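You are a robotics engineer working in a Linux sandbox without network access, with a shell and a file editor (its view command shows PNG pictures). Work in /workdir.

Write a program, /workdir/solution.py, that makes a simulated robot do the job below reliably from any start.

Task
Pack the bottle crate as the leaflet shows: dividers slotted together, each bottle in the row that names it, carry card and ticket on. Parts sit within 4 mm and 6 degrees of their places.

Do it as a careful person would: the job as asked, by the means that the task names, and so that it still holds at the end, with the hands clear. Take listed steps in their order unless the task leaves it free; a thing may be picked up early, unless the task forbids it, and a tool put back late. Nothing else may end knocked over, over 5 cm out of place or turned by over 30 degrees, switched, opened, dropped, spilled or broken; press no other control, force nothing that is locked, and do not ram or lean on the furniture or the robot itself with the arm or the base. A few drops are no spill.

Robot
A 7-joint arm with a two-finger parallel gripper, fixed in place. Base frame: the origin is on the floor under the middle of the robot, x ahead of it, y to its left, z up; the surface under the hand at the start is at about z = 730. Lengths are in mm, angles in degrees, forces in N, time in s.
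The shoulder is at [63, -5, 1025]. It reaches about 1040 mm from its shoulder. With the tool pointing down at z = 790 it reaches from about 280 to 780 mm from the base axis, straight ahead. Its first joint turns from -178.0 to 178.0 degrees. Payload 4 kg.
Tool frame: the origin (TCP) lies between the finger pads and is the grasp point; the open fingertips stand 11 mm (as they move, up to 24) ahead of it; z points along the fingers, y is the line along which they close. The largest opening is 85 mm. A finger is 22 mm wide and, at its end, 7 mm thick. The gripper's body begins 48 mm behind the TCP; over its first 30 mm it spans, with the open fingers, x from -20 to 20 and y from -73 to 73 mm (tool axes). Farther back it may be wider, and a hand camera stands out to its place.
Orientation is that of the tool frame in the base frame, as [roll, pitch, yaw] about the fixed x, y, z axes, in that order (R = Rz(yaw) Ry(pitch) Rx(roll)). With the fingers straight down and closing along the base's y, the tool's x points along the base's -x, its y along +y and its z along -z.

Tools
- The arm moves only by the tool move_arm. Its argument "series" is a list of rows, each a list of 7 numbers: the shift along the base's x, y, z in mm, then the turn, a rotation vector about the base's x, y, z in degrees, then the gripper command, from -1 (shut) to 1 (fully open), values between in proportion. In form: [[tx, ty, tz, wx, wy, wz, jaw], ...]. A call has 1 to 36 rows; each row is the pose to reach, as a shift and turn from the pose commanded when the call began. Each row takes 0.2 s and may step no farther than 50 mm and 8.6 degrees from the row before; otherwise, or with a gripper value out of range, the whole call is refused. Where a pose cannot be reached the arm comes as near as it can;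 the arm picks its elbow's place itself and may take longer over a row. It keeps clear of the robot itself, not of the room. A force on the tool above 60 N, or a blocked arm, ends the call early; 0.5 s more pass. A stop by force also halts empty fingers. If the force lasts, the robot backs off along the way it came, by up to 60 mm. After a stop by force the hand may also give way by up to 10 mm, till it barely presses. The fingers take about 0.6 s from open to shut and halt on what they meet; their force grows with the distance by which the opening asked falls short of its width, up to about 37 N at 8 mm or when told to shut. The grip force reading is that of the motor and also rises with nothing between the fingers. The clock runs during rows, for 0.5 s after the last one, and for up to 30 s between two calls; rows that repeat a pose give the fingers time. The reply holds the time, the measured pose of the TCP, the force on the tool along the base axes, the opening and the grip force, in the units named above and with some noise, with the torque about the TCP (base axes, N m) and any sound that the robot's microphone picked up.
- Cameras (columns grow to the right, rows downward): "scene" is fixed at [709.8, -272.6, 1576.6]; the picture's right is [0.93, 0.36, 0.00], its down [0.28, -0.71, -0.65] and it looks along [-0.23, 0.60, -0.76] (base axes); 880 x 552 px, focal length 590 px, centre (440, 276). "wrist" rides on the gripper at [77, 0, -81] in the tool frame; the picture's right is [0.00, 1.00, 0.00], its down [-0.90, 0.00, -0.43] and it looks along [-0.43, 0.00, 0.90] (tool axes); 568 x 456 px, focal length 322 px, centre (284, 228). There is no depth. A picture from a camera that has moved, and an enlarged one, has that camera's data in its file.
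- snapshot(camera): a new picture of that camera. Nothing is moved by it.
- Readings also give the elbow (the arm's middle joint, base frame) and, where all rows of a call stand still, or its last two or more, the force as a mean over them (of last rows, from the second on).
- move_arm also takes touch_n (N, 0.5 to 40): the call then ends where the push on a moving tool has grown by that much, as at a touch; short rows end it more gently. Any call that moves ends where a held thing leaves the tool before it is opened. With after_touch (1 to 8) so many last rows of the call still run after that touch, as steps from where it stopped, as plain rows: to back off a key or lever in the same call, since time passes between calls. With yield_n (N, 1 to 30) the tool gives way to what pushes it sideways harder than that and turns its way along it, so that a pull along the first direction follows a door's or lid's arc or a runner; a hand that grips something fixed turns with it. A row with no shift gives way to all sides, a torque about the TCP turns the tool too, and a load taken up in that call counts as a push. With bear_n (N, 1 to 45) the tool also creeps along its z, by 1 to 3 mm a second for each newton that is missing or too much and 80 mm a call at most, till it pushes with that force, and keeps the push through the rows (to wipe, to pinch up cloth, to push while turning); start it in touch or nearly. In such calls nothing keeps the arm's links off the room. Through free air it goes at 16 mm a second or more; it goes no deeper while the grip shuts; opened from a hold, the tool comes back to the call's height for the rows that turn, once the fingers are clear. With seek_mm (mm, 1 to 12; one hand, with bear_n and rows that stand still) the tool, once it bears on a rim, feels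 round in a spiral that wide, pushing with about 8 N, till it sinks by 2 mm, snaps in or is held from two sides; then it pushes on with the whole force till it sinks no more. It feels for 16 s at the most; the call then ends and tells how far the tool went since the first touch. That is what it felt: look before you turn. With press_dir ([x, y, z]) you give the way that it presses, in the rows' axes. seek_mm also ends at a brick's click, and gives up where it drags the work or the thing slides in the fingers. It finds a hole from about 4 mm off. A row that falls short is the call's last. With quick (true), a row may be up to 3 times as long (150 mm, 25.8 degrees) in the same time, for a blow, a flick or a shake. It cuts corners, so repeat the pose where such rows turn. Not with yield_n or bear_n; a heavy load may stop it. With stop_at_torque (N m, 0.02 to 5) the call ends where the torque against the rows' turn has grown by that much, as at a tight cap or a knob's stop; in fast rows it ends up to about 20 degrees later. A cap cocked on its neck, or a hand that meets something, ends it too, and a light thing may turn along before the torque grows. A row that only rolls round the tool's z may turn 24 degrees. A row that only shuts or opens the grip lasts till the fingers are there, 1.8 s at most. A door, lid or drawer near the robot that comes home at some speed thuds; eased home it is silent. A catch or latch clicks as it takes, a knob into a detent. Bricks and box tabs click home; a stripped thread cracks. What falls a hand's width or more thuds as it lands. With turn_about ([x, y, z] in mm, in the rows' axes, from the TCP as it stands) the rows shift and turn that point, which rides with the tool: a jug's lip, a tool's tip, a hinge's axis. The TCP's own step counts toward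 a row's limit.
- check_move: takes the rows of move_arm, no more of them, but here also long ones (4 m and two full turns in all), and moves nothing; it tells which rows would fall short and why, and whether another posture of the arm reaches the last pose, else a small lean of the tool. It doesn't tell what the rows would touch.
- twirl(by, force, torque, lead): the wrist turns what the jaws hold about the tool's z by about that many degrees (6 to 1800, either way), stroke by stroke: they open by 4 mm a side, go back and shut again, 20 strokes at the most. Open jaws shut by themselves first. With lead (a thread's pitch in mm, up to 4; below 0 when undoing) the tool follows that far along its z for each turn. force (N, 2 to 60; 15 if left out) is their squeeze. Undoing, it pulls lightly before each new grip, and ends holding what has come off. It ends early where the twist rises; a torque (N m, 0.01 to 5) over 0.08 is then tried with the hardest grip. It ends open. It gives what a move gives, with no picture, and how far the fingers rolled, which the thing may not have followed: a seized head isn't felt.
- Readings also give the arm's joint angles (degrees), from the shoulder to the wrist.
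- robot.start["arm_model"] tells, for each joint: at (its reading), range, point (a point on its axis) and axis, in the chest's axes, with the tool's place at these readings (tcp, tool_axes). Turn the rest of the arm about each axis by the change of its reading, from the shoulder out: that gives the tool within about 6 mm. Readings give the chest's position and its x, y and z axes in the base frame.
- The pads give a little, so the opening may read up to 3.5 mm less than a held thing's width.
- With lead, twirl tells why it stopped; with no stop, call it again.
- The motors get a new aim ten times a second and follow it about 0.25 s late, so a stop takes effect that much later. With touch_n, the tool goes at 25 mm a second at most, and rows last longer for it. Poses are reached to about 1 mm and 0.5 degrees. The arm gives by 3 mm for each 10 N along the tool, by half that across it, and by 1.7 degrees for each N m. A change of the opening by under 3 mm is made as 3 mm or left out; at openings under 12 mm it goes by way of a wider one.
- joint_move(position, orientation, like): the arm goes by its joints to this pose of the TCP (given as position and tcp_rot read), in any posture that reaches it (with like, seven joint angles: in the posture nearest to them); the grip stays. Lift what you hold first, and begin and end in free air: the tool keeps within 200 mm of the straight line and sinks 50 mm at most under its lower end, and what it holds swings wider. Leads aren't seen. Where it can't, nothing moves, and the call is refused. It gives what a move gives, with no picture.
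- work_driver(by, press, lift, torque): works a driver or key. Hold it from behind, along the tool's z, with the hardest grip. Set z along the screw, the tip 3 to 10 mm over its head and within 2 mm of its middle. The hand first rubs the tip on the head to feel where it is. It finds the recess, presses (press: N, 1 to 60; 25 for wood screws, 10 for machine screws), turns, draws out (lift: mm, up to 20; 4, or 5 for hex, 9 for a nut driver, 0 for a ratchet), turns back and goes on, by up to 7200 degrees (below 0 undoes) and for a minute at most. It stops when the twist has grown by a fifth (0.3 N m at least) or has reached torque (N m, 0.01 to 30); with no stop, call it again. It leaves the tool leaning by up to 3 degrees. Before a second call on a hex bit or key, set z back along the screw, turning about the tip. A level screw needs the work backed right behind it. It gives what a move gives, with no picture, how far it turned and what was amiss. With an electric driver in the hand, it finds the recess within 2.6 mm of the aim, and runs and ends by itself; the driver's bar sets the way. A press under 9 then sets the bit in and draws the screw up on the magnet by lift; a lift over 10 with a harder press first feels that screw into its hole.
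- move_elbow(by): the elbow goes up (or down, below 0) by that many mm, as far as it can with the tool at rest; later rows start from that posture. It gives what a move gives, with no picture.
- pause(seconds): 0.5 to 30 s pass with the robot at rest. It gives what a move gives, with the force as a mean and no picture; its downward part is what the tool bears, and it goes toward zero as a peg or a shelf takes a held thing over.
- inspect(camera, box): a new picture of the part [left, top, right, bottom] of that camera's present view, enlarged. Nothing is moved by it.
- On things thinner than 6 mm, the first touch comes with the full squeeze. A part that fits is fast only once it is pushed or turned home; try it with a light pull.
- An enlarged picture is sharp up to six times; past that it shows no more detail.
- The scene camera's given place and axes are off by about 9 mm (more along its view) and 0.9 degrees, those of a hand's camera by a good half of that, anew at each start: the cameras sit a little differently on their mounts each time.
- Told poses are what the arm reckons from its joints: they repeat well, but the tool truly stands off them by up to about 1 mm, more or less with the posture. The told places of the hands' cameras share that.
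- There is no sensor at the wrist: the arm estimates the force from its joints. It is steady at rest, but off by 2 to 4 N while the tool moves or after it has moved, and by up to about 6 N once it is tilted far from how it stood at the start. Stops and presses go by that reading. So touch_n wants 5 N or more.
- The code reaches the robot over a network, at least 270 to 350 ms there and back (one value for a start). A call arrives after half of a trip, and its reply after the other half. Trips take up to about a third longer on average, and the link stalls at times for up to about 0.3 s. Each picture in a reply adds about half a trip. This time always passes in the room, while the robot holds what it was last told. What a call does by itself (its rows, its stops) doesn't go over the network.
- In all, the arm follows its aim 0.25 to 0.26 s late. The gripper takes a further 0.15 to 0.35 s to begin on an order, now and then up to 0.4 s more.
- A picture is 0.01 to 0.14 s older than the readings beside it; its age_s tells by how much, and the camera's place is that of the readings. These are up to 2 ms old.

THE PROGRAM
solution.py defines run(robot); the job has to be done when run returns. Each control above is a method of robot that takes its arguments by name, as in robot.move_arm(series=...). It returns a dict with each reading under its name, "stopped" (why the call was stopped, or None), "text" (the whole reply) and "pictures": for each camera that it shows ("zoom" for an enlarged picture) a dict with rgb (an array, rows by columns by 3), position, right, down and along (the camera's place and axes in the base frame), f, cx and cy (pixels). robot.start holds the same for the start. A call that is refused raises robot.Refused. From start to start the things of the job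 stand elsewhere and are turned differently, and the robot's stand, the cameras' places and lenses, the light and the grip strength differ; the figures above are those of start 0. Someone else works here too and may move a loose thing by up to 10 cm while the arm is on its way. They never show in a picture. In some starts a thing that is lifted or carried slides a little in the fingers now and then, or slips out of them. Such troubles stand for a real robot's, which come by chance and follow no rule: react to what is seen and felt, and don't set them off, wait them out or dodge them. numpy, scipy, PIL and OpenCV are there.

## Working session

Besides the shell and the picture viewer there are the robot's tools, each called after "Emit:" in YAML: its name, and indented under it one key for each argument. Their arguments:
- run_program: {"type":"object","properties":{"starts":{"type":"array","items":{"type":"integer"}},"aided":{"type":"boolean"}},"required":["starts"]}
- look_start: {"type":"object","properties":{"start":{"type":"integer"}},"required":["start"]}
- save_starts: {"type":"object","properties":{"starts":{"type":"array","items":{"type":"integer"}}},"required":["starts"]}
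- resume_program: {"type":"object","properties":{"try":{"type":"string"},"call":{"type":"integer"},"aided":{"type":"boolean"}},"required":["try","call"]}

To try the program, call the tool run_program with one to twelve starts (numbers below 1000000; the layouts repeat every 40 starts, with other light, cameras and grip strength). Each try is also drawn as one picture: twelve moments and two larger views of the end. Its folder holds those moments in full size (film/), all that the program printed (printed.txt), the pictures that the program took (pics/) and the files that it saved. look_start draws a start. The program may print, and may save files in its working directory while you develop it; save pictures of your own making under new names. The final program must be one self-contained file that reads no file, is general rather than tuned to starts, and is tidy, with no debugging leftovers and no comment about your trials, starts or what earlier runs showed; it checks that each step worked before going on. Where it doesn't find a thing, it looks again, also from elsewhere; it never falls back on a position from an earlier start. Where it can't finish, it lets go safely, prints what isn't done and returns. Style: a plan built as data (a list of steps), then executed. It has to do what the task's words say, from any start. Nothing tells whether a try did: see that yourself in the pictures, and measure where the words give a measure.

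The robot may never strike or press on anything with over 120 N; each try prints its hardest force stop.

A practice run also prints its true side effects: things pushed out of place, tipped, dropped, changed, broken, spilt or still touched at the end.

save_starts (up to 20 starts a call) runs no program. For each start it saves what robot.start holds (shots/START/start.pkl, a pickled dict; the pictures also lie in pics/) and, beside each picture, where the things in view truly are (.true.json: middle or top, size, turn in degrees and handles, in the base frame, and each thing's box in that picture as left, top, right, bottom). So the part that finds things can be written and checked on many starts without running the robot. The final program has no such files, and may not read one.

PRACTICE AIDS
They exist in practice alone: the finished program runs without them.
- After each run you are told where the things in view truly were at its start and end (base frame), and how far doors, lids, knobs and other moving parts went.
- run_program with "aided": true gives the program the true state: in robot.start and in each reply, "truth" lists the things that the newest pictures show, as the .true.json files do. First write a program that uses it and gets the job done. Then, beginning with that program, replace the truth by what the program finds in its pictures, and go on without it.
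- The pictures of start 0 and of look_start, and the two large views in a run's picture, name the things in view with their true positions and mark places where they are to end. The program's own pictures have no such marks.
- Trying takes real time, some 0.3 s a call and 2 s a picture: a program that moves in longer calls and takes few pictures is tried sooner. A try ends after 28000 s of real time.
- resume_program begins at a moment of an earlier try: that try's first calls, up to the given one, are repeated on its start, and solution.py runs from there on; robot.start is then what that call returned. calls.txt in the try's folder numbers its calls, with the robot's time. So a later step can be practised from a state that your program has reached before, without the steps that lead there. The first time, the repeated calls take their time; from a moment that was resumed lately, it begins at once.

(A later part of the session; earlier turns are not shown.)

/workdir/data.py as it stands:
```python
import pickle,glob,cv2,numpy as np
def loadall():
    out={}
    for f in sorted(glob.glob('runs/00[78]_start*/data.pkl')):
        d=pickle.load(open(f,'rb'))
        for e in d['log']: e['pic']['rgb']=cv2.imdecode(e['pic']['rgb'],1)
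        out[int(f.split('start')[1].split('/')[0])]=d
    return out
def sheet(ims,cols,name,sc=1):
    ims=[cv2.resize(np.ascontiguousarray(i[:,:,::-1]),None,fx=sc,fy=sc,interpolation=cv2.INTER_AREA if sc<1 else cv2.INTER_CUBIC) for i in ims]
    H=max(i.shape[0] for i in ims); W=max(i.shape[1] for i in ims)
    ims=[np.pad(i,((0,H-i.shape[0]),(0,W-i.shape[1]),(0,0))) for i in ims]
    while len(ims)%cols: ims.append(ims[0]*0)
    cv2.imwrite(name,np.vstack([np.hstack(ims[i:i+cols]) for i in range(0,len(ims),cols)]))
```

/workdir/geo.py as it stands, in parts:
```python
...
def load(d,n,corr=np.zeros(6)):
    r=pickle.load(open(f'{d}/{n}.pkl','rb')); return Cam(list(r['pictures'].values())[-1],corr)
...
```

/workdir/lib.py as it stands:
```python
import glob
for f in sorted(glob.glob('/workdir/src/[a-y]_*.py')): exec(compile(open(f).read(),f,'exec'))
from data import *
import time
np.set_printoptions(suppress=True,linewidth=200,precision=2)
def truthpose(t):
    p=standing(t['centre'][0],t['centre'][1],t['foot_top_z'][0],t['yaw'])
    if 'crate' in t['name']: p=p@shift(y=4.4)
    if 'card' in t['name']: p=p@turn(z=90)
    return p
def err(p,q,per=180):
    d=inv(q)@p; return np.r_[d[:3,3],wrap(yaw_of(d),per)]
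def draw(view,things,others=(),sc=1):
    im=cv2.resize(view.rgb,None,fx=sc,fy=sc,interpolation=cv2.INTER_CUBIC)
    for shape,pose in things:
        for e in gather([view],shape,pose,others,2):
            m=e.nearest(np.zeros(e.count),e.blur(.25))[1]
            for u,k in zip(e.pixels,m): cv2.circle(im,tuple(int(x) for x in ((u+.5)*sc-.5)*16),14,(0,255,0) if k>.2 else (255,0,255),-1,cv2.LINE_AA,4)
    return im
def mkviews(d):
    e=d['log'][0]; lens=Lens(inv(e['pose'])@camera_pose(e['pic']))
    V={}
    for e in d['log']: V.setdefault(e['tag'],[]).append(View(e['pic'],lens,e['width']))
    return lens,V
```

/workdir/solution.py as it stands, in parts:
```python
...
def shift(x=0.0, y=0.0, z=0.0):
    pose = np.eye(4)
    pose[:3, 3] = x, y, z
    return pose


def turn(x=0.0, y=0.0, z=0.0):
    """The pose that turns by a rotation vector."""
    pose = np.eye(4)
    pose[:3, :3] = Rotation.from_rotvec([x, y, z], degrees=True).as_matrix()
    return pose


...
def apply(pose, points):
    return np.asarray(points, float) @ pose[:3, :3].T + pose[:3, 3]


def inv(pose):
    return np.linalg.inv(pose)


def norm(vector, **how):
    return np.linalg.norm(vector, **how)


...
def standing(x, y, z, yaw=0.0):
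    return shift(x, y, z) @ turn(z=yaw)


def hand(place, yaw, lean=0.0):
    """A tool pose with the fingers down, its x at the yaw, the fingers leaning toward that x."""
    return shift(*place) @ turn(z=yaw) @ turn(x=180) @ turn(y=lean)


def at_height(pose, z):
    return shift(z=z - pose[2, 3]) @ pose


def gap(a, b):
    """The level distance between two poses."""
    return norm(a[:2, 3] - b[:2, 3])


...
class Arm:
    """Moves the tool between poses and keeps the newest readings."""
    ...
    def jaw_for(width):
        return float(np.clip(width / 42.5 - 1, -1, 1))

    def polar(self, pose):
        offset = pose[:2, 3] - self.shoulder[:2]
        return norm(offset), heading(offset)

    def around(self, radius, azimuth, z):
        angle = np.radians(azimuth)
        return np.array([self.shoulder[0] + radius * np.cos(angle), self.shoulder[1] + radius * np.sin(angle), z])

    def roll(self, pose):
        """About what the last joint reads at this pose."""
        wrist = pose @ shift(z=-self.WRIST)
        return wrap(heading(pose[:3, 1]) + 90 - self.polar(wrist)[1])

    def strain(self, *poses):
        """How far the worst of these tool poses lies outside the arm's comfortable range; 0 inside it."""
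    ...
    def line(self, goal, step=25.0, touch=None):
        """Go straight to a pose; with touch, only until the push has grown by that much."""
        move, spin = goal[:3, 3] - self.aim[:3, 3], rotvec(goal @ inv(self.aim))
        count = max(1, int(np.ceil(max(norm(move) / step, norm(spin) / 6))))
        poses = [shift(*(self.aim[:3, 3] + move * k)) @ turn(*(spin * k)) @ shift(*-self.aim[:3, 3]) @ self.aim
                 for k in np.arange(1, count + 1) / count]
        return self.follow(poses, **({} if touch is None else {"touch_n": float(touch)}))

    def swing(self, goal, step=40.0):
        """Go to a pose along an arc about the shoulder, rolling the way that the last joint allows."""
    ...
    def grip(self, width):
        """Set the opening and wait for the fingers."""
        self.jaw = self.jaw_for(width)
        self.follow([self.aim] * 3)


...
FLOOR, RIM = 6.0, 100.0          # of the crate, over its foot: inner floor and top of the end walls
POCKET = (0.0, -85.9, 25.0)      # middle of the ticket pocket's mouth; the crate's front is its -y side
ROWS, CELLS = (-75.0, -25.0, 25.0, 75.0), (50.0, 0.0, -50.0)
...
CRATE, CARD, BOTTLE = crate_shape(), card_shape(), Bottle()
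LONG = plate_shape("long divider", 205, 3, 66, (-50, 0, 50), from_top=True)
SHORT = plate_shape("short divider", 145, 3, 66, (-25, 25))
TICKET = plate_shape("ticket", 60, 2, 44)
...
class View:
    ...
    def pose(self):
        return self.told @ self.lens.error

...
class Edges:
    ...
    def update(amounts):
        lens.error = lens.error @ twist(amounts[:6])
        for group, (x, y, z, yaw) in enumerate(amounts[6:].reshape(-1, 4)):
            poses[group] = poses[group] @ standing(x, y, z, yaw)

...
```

```bash
cd /workdir && ls runs/009_start0/pics/*wrist.png | sed 's/.*\///' | tr '\n' ' '; cat > sh.py <<'E'
import sys,cv2,glob
from data import sheet
run,cols,sc=sys.argv[1],int(sys.argv[2]),float(sys.argv[3])
ims=[]
for n in sys.argv[4:]:
    f=sorted(glob.glob(f'runs/{run}/pics/{int(n):03d}_*.png'))[-1]
    im=cv2.imread(f)[:,:,::-1].copy(); cv2.putText(im,n,(5,25),0,.8,(0,255,255),2); ims.append(im)
sheet(ims,cols,'tmp/a.png',sc)
E
python - <<'E'
import glob,os
fs=sorted(glob.glob('/workdir/runs/009_start0/pics/*wrist.png')); n=[os.path.basename(f)[:3] for f in fs][1:]
sel=[n[5+0],n[5+1],n[5+2],n[15+1],n[15+2],n[15+4],n[35+0],n[35+1],n[35+2],n[-5],n[-4],n[-3]]
os.system('cd /workdir && python sh.py 009_start0 3 0.8 '+' '.join(sel))
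E
```

```text
000_wrist.png 003_wrist.png 011_wrist.png 014_wrist.png 016_wrist.png 020_wrist.png 024_wrist.png 032_wrist.png 035_wrist.png 037_wrist.png 041_wrist.png 045_wrist.png 053_wrist.png 056_wrist.png 058_wrist.png 062_wrist.png 066_wrist.png 074_wrist.png 077_wrist.png 079_wrist.png 083_wrist.png 087_wrist.png 094_wrist.png 096_wrist.png 099_wrist.png 103_wrist.png 106_wrist.png 113_wrist.png 116_wrist.png 118_wrist.png 122_wrist.png 125_wrist.png 132_wrist.png 135_wrist.png 137_wrist.png 140_wrist.png 144_wrist.png 151_wrist.png 153_wrist.png 155_wrist.png 159_wrist.png 162_wrist.png 169_wrist.png 171_wrist.png 173_wrist.png 177_wrist.png 180_wrist.png 187_wrist.png 189_wrist.png 191_wrist.png 195_wrist.png 198_wrist.png 205_wrist.png 207_wrist.png 209_wrist.png 212_wrist.png 216_wrist.png 218_wrist.png 225_wrist.png 227_wrist.png 229_wrist.png 232_wrist.png 236_wrist.png 242_wrist.png 244_wrist.png 246_wrist.png 250_wrist.png 253_wrist.png 255_wrist.png 262_wrist.png 264_wrist.png 266_wrist.png 269_wrist.png 271_wrist.png 
```

View /workdir/tmp/a.png

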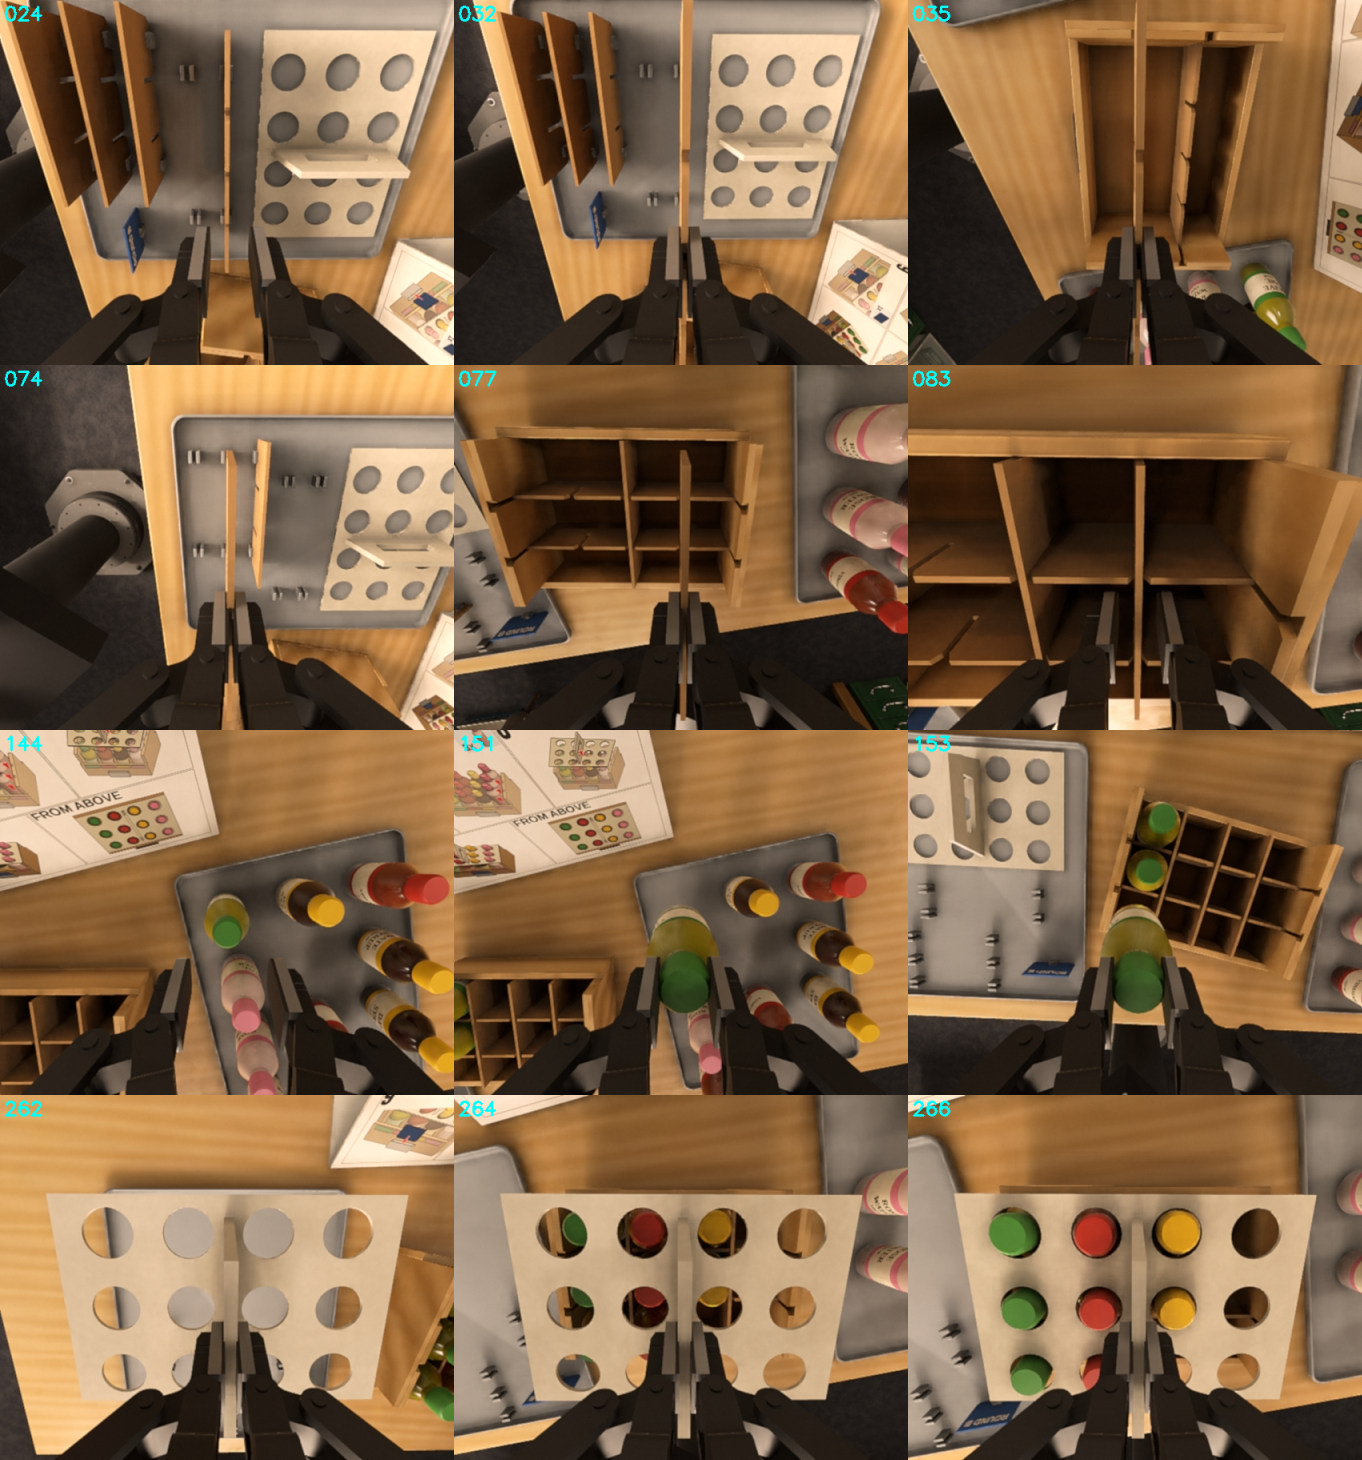

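```bash
cd /workdir && cat > proto2.py <<'E'
def run(robot):
    a=Arm(robot)
    def say(tag): print(tag,bool(a.stopped),np.round(apply(inv(crate),apply(a.pose,[0,0,24])),1),np.round(a.force@crate[:3,:3],1),a.width,flush=True)
    def snap():
        T=robot.snapshot(camera='wrist')['truth']
        for t in T:
            if 'ticket' in t['name']: print('   ticket',np.round(apply(inv(crate),t['centre']),1),t['tilt'],t['foot_top_z'])
    crate=standing(455,392,730,-57)@shift(y=4.4); src=standing(231,443,734,-45)
    depth=12; th=16
    g=hand((0,0,44-depth),180,0)@shift(z=-24)
    a.jaw=a.jaw_for(20)
    a.swing(at_height(src@g,980)); a.line(shift(z=60)@src@g); snap()
    a.line(shift(z=depth+8)@src@g); a.line(src@g,touch=10); a.grip(0); say('grip')
    a.line(shift(z=25)@src@g,step=8); a.line(at_height(a.aim,960)); snap()
    seat=crate@shift(*POCKET)@turn(x=th)
    a.swing(at_height(seat@shift(z=60)@g,960)); snap()
    a.line(seat@shift(z=60)@g); a.line(seat@shift(z=8)@g); say('above'); snap()
    robot.inspect(camera='scene',box=[340,220,480,340])
    a.line(seat@shift(z=-12)@g,step=2,touch=5); say('seat'); snap()
    a.grip(7); say('open'); snap()
    for k in range(4):
        a.line(a.aim@shift(z=-4),step=2); say('back'); snap()
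    a.line(a.aim@shift(z=-60)); snap()
E
cat src/[a-y]_*.py proto2.py > solution.py
cat > t3.py <<'E'
from lib import *
import json
for s in range(20):
    T=json.load(open(glob.glob(f'shots/{s}/pics/*scene*.true.json')[0])); T=T if isinstance(T,list) else T['things']
    st=pickle.load(open(f'shots/{s}/start.pkl','rb'))
    class R: start=dict(st,stopped=None)
    a=Arm(R); t=[t for t in T if 'crate' in t['name']][0]; c=truthpose(t)
    if apply(inv(c),a.shoulder)[1]>0: c=c@turn(z=180)
    sh=apply(inv(c@shift(*POCKET)),a.shoulder)
    out=[]
    for th in (16,24):
        out.append([int(norm(apply(c@shift(*POCKET)@turn(x=th)@hand((0,0,34),0,l)@shift(z=-24),[0,0,-309.5])-a.shoulder)) for l in (-35,-20,0,20,35)])
    print(s,sh.round(),out)
E
python t3.py
```

```text
0 [ 114. -463.  270.] [[387, 372, 388, 436, 486], [347, 325, 340, 397, 455]]
1 [ 188. -372.  270.] [[288, 293, 340, 414, 476], [247, 247, 298, 383, 453]]
2 [ 105. -353.  270.] [[282, 265, 285, 344, 400], [243, 216, 238, 308, 374]]
3 [  40. -380.  270.] [[332, 300, 293, 329, 375], [296, 254, 242, 287, 343]]
4 [ -13. -307.  270.] [[303, 255, 222, 242, 286], [274, 214, 171, 199, 254]]
5 [ 202. -352.  270.] [[268, 277, 332, 411, 475], [227, 232, 293, 382, 453]]
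6 [ -94. -422.  270.] [[442, 392, 344, 333, 351], [412, 352, 295, 285, 312]]
7 [ 176. -288.  270.] [[204, 211, 269, 353, 420], [163, 165, 233, 328, 401]]
8 [ 296. -325.  270.] [[263, 299, 380, 473, 543], [226, 262, 350, 451, 526]]
9 [-142. -388.  270.] [[451, 393, 330, 300, 308], [424, 358, 285, 252, 267]]
10 [ 196. -458.  270.] [[374, 377, 415, 481, 538], [333, 330, 371, 446, 511]]
11 [ 179. -468.  270.] [[384, 383, 416, 478, 533], [343, 336, 371, 441, 505]]
12 [  25. -438.  270.] [[391, 359, 347, 375, 415], [354, 313, 297, 331, 380]]
13 [ -57. -361.  270.] [[372, 322, 278, 279, 308], [342, 282, 229, 232, 271]]
14 [ -10. -304.  270.] [[298, 250, 219, 241, 285], [269, 209, 168, 198, 254]]
15 [ -68. -283.  270.] [[327, 268, 211, 203, 234], [303, 235, 163, 156, 200]]
16 [  36. -396.  270.] [[348, 316, 308, 341, 386], [312, 270, 257, 299, 353]]
17 [  64. -327.  270.] [[275, 245, 249, 298, 352], [239, 198, 200, 261, 325]]
18 [  95. -467.  270.] [[395, 377, 386, 430, 478], [355, 329, 337, 389, 445]]
19 [  64. -440.  270.] [[378, 354, 354, 393, 438], [340, 306, 305, 351, 405]]
```

Emit:
resume_program:
  try: "009_start0"
  call: 230
  aided: true

```text
start 0: the program ran to its end; ended at 501 s after 29 calls; force stops 0; side effects: none; picture: runs/010_start0/film.png
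truly, at the start (base frame, mm): bottle crate middle [455.0, 392.0, 780.0], turned -57.0 degrees; short divider middle [108.0, 518.0, 767.0], turned -45.0 degrees; short divider middle [132.0, 542.0, 767.0], turned -45.0 degrees; short divider middle [156.0, 566.0, 767.0], turned -45.0 degrees; long divider middle [212.0, 559.0, 767.0], turned -45.0 degrees; long divider middle [236.0, 583.0, 767.0], turned -45.0 degrees; carry card middle [311.0, 658.0, 765.0], turned -45.0 degrees; round ticket middle [231.0, 443.0, 756.0], turned -45.0 degrees; small olive oil bottle middle [707.0, 191.0, 792.0], turned -146.0 degrees; small olive oil bottle middle [654.0, 18.0, 792.0], turned 29.0 degrees; small olive oil bottle middle [704.0, 308.0, 792.0], turned -72.0 degrees; small vinegar bottle middle [651.0, 134.0, 792.0], turned 103.0 degrees; small vinegar bottle middle [534.0, 138.0, 792.0], turned -45.0 degrees; small vinegar bottle middle [824.0, 187.0, 792.0], turned 2.0 degrees; small date syrup bottle middle [711.0, 74.0, 792.0], turned 140.0 degrees; small date syrup bottle middle [767.0, 131.0, 792.0], turned -109.0 degrees
truly, at the end (base frame, mm): bottle crate middle [455.0, 392.0, 780.0], turned -57.0 degrees; short divider middle [459.0, 394.0, 769.0], turned -147.0 degrees; short divider middle [486.0, 352.0, 769.0], turned -147.0 degrees; short divider middle [433.0, 436.0, 769.0], turned -147.0 degrees; long divider middle [480.0, 408.0, 769.0], turned -57.0 degrees; long divider middle [438.0, 381.0, 769.0], turned -57.0 degrees; carry card middle [461.0, 395.0, 861.0], turned -57.0 degrees; round ticket middle [387.0, 347.0, 756.0], turned -57.0 degrees; small olive oil bottle middle [459.0, 484.0, 794.0], turned -117.0 degrees; small olive oil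 bottle middle [418.0, 457.0, 794.0], turned 78.0 degrees; small olive oil bottle middle [376.0, 430.0, 794.0], turned -57.0 degrees; small vinegar bottle middle [486.0, 442.0, 794.0], turned 138.0 degrees; small vinegar bottle middle [445.0, 415.0, 794.0], turned -12.0 degrees; small vinegar bottle middle [403.0, 388.0, 794.0], turned 33.0 degrees; small date syrup bottle middle [515.0, 401.0, 794.0], turned -177.0 degrees; small date syrup bottle middle [473.0, 373.0, 794.0], turned -72.0 degrees
   ticket [-164.8 -164.5   26. ] 0 [734.0, 778.0]
grip False [-164.2 -163.9   36.5] [-1.7 -0.7  0.9] 2.1
   ticket [-164.8 -164.5  196. ] 0 [904.0, 948.0]
   ticket [  -1.  -108.7  197. ] 16 [906.0, 949.0]
above False [  0.2 -96.6  63.2] [ 0.4 -0.4 -0.1] 2.1
   ticket [ -0.6 -93.4  54. ] 16 [762.0, 805.0]
seat True [  0.1 -93.8  49.9] [-0.3  0.2  0.1] 2.1
   ticket [ -0.3 -91.2  40. ] 15 [748.0, 791.0]
open False [ -0.3 -92.3  50.1] [ 0.5 -0.7 -0.2] 7.5
   ticket [  0.7 -85.9  26. ] 2 [734.0, 778.0]
back False [  0.6 -93.8  53.8] [-0.6 -0.6 -1. ] 7.5
   ticket [  0.7 -85.9  26. ] 2 [734.0, 778.0]
back False [  0.4 -95.   57.5] [ 0.1  0.5 -0.8] 7.5
   ticket [  0.7 -85.9  26. ] 2 [734.0, 778.0]
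back False [ -0.3 -95.5  62.5] [-1.5 -0.2 -0.2] 7.5
   ticket [  0.7 -85.9  26. ] 2 [734.0, 778.0]
back False [  0.7 -96.8  66. ] [-0.4 -0.6  0.2] 7.5
   ticket [  0.7 -85.9  26. ] 2 [734.0, 778.0]
   ticket [  0.7 -85.9  26. ] 2 [734.0, 778.0]
```

```bash
cd /workdir && ls runs/010_start0/pics/*.png | sed 's/.*\///' | tr '\n' ' '; python - <<'E'
import glob,os
fs=sorted(glob.glob('/workdir/runs/010_start0/pics/*.png')); n=[os.path.basename(f)[:3] for f in fs if not os.path.basename(f).startswith('000')]
os.system('cd /workdir && python sh.py 010_start0 3 0.8 '+' '.join(n[:8]+n[-1:]))
E
```

```text
272_wrist.png 275_wrist.png 282_wrist.png 284_wrist.png 287_wrist.png 288_zoom.png 290_wrist.png 292_wrist.png 295_wrist.png 297_wrist.png 299_wrist.png 301_wrist.png 303_wrist.png 
```

View /workdir/tmp/a.png

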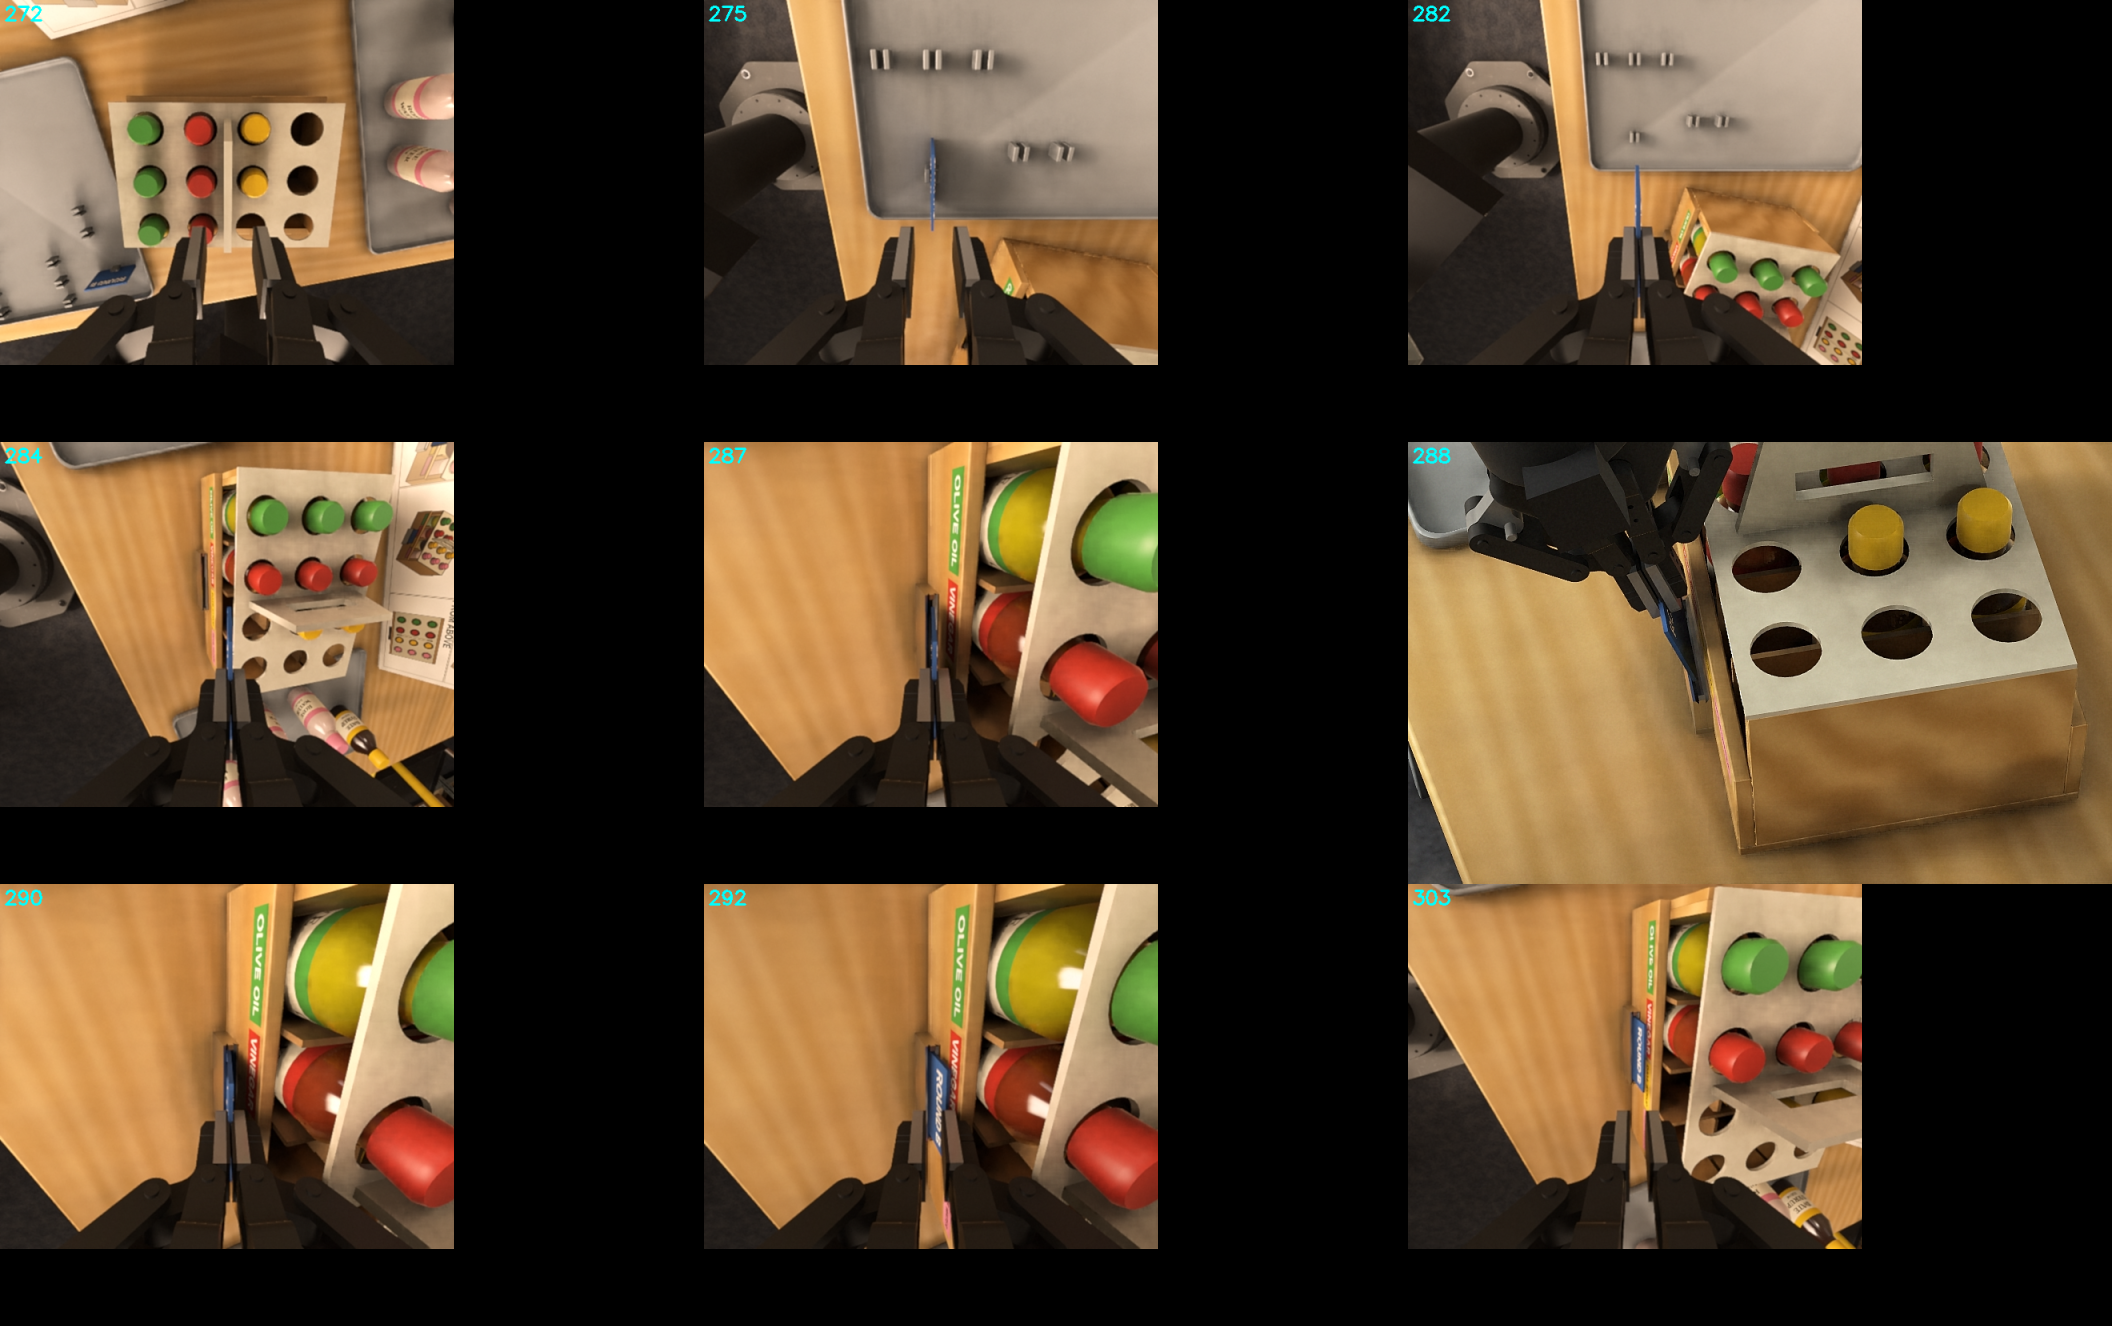

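```bash
cd /workdir && cat > proto.py <<'E'
import pickle
def run(robot):
    a=Arm(robot); known=[]; log=[]; held=[None]; out=[]
    def tp(t):
        p=standing(t['centre'][0],t['centre'][1],t['foot_top_z'][0],t['yaw'])
        if 'crate' in t['name']: p=p@shift(y=4.4)
        if 'card' in t['name']: p=p@turn(z=90)
        return p
    def note(*x): print(*x,flush=True)
    def absorb(T,tag,first=False):
        for t in T:
            c=np.array(t['centre'],float)
            same=[k for k in known if k['name']==t['name']]
            if held[0] and held[0][0]['name']==t['name'] and norm(c-apply(a.pose,held[0][1]))<25:
                d=apply(inv(a.pose),c)-held[0][1]; held[0][0].update(t)
                if norm(d)>1.8 or (t['tilt']>1 and 'ticket' not in t['name']): note(tag,'inhand',t['name'],d.round(1),t['tilt'],a.width)
                continue
            k=min(same,key=lambda k:norm(c-k['centre'])) if same else None
            if k is None or (norm(c-k['centre'])>10 and (first or len(same)<(3 if 'small' in t['name'] else 1))): known.append(dict(t)); continue
            if norm(c-k['centre'])>2.5 or t['tilt']>3: note(tag,'moved',t['name'],k['centre'],k['yaw'],'->',t['centre'],t['yaw'],t['tilt'])
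            k.update(t)
    def snap(tag,first=False):
        r=robot.snapshot(camera='wrist'); p=r['pictures']['wrist']
        log.append(dict(tag=tag,pic={**p,'rgb':cv2.imencode('.png',p['rgb'])[1]},width=a.width,pose=a.pose,truth=r['truth']))
        absorb(r['truth'],tag,first)
    absorb(robot.start['truth'],'start',True)
    def objs(n): return [k for k in known if n in k['name'] and not k.get('done')]
    def crate(): return tp(objs('crate')[0])
    def grasp(shape,depth,flip,lean): return hand((0,0,shape.height-depth),flip,lean)@shift(z=-24)
    def move(shape,k,slot,depth,opening,carry=870,free=False):
        name=shape.name
        for _ in range(3):
            src=tp(k); opts=[]
            for flip in (range(0,360,30) if free else (0,180)):
                for lean in range(-35,36,5):
                    g=grasp(shape,depth,flip,lean)
                    for f2 in (range(0,360,30) if free else (0,180)):
                        d=crate()@slot@turn(z=f2)
                        st=a.strain(src@g,at_height(src,carry)@g,d@g,at_height(d,carry)@g)
                        opts.append((st*10+abs(lean)+abs(a.roll(src@g))/60+abs(a.roll(d@g))/60,flip,lean,f2))
            c,flip,lean,f2=min(opts); g=grasp(shape,depth,flip,lean)
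            a.jaw=a.jaw_for(opening)
            a.swing(at_height(src,carry-30)@g); snap(name+':look')
            if gap(tp(k),src)<2: break
        slot=slot@turn(z=f2)
        a.line(shift(z=depth+8)@src@g); a.line(src@g,touch=10)
        if a.stopped: note(name,'touch on way down')
        a.grip(0); held[0]=(k,apply(inv(a.pose),k['centre'])); w=a.width
        a.line(shift(z=25)@src@g,step=8); a.line(at_height(src,carry)@g); snap(name+':lift')
        if a.width<w-1.2: note(name,'lost at lift',w,a.width)
        a.swing(at_height(crate()@slot,carry)@g); snap(name+':hover')
        if a.width<w-1.2: note(name,'lost at hover',w,a.width); held[0]=None; a.grip(40); k['done']=1; return
        dst=crate()@slot
        if shape is TICKET:
            note('ticket lean',lean,round(c))
            a.line(dst@shift(z=60)@g); a.line(dst@shift(z=8)@g); snap('ticket:near')
            a.line(dst@shift(z=-7)@g,step=2,touch=5); note('seat',apply(inv(crate()),apply(a.pose,[0,0,24])).round(1)); snap('ticket:seat'); held[0]=None
            a.grip(7); snap('ticket:open')
            a.line(shift(*(crate()[:3,:3]@[0,5,5]))@a.aim,step=1); snap('ticket:pushed')
            a.line(shift(*(crate()[:3,:3]@[0,-20,50]))@a.aim); snap('ticket:off')
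            note('ticket',apply(inv(crate()),objs('ticket')[0]['centre']).round(1))
            return
        a.line(at_height(dst,840 if shape is not CARD else 860)@g)
        a.line(shift(z=-3)@dst@g,touch=10)
        e=a.pose[2,3]-(dst@g)[2,3]
        if abs(e)>1.5: note(name,'ends at',round(e,1))
        snap(name+':in'); held[0]=None
        a.grip(opening if shape is not BOTTLE else 34); k['done']=1
        a.line(at_height(a.aim,980))
    a.line(at_height(a.aim,1050))
    try:
        for k,y in zip(objs('long'),(25,-25)): move(LONG,k,shift(0,y,FLOOR),16,20)
        for k,x in zip(objs('short'),(0,50,-50)): move(SHORT,k,standing(x,0,FLOOR,90),16,20)
        m=np.mean([k['centre'] for k in objs('small')],0); r,az=a.polar(shift(*m))
        for dz in (-15,-30): a.swing(hand(a.around(540,az+dz,1050),az+dz+90,15)); snap('survey')
        for n,x in zip(('olive','vinegar','syrup','rose'),ROWS):
            for k,y in zip(objs(n),CELLS): move(BOTTLE,k,shift(x,y,FLOOR),22,40,free=True)
        move(CARD,objs('card')[0],standing(0,0,RIM,90),20,24,carry=880)
        move(TICKET,objs('ticket')[0],shift(*POCKET)@turn(x=22),8,20,carry=910)
    finally:
        pickle.dump(dict(log=log,truth=robot.start['truth'],start={k:v for k,v in robot.start.items() if k!='pictures'}),open('data.pkl','wb'))
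E
cat src/[a-y]_*.py proto.py > solution.py
```

```text
(no output)
```

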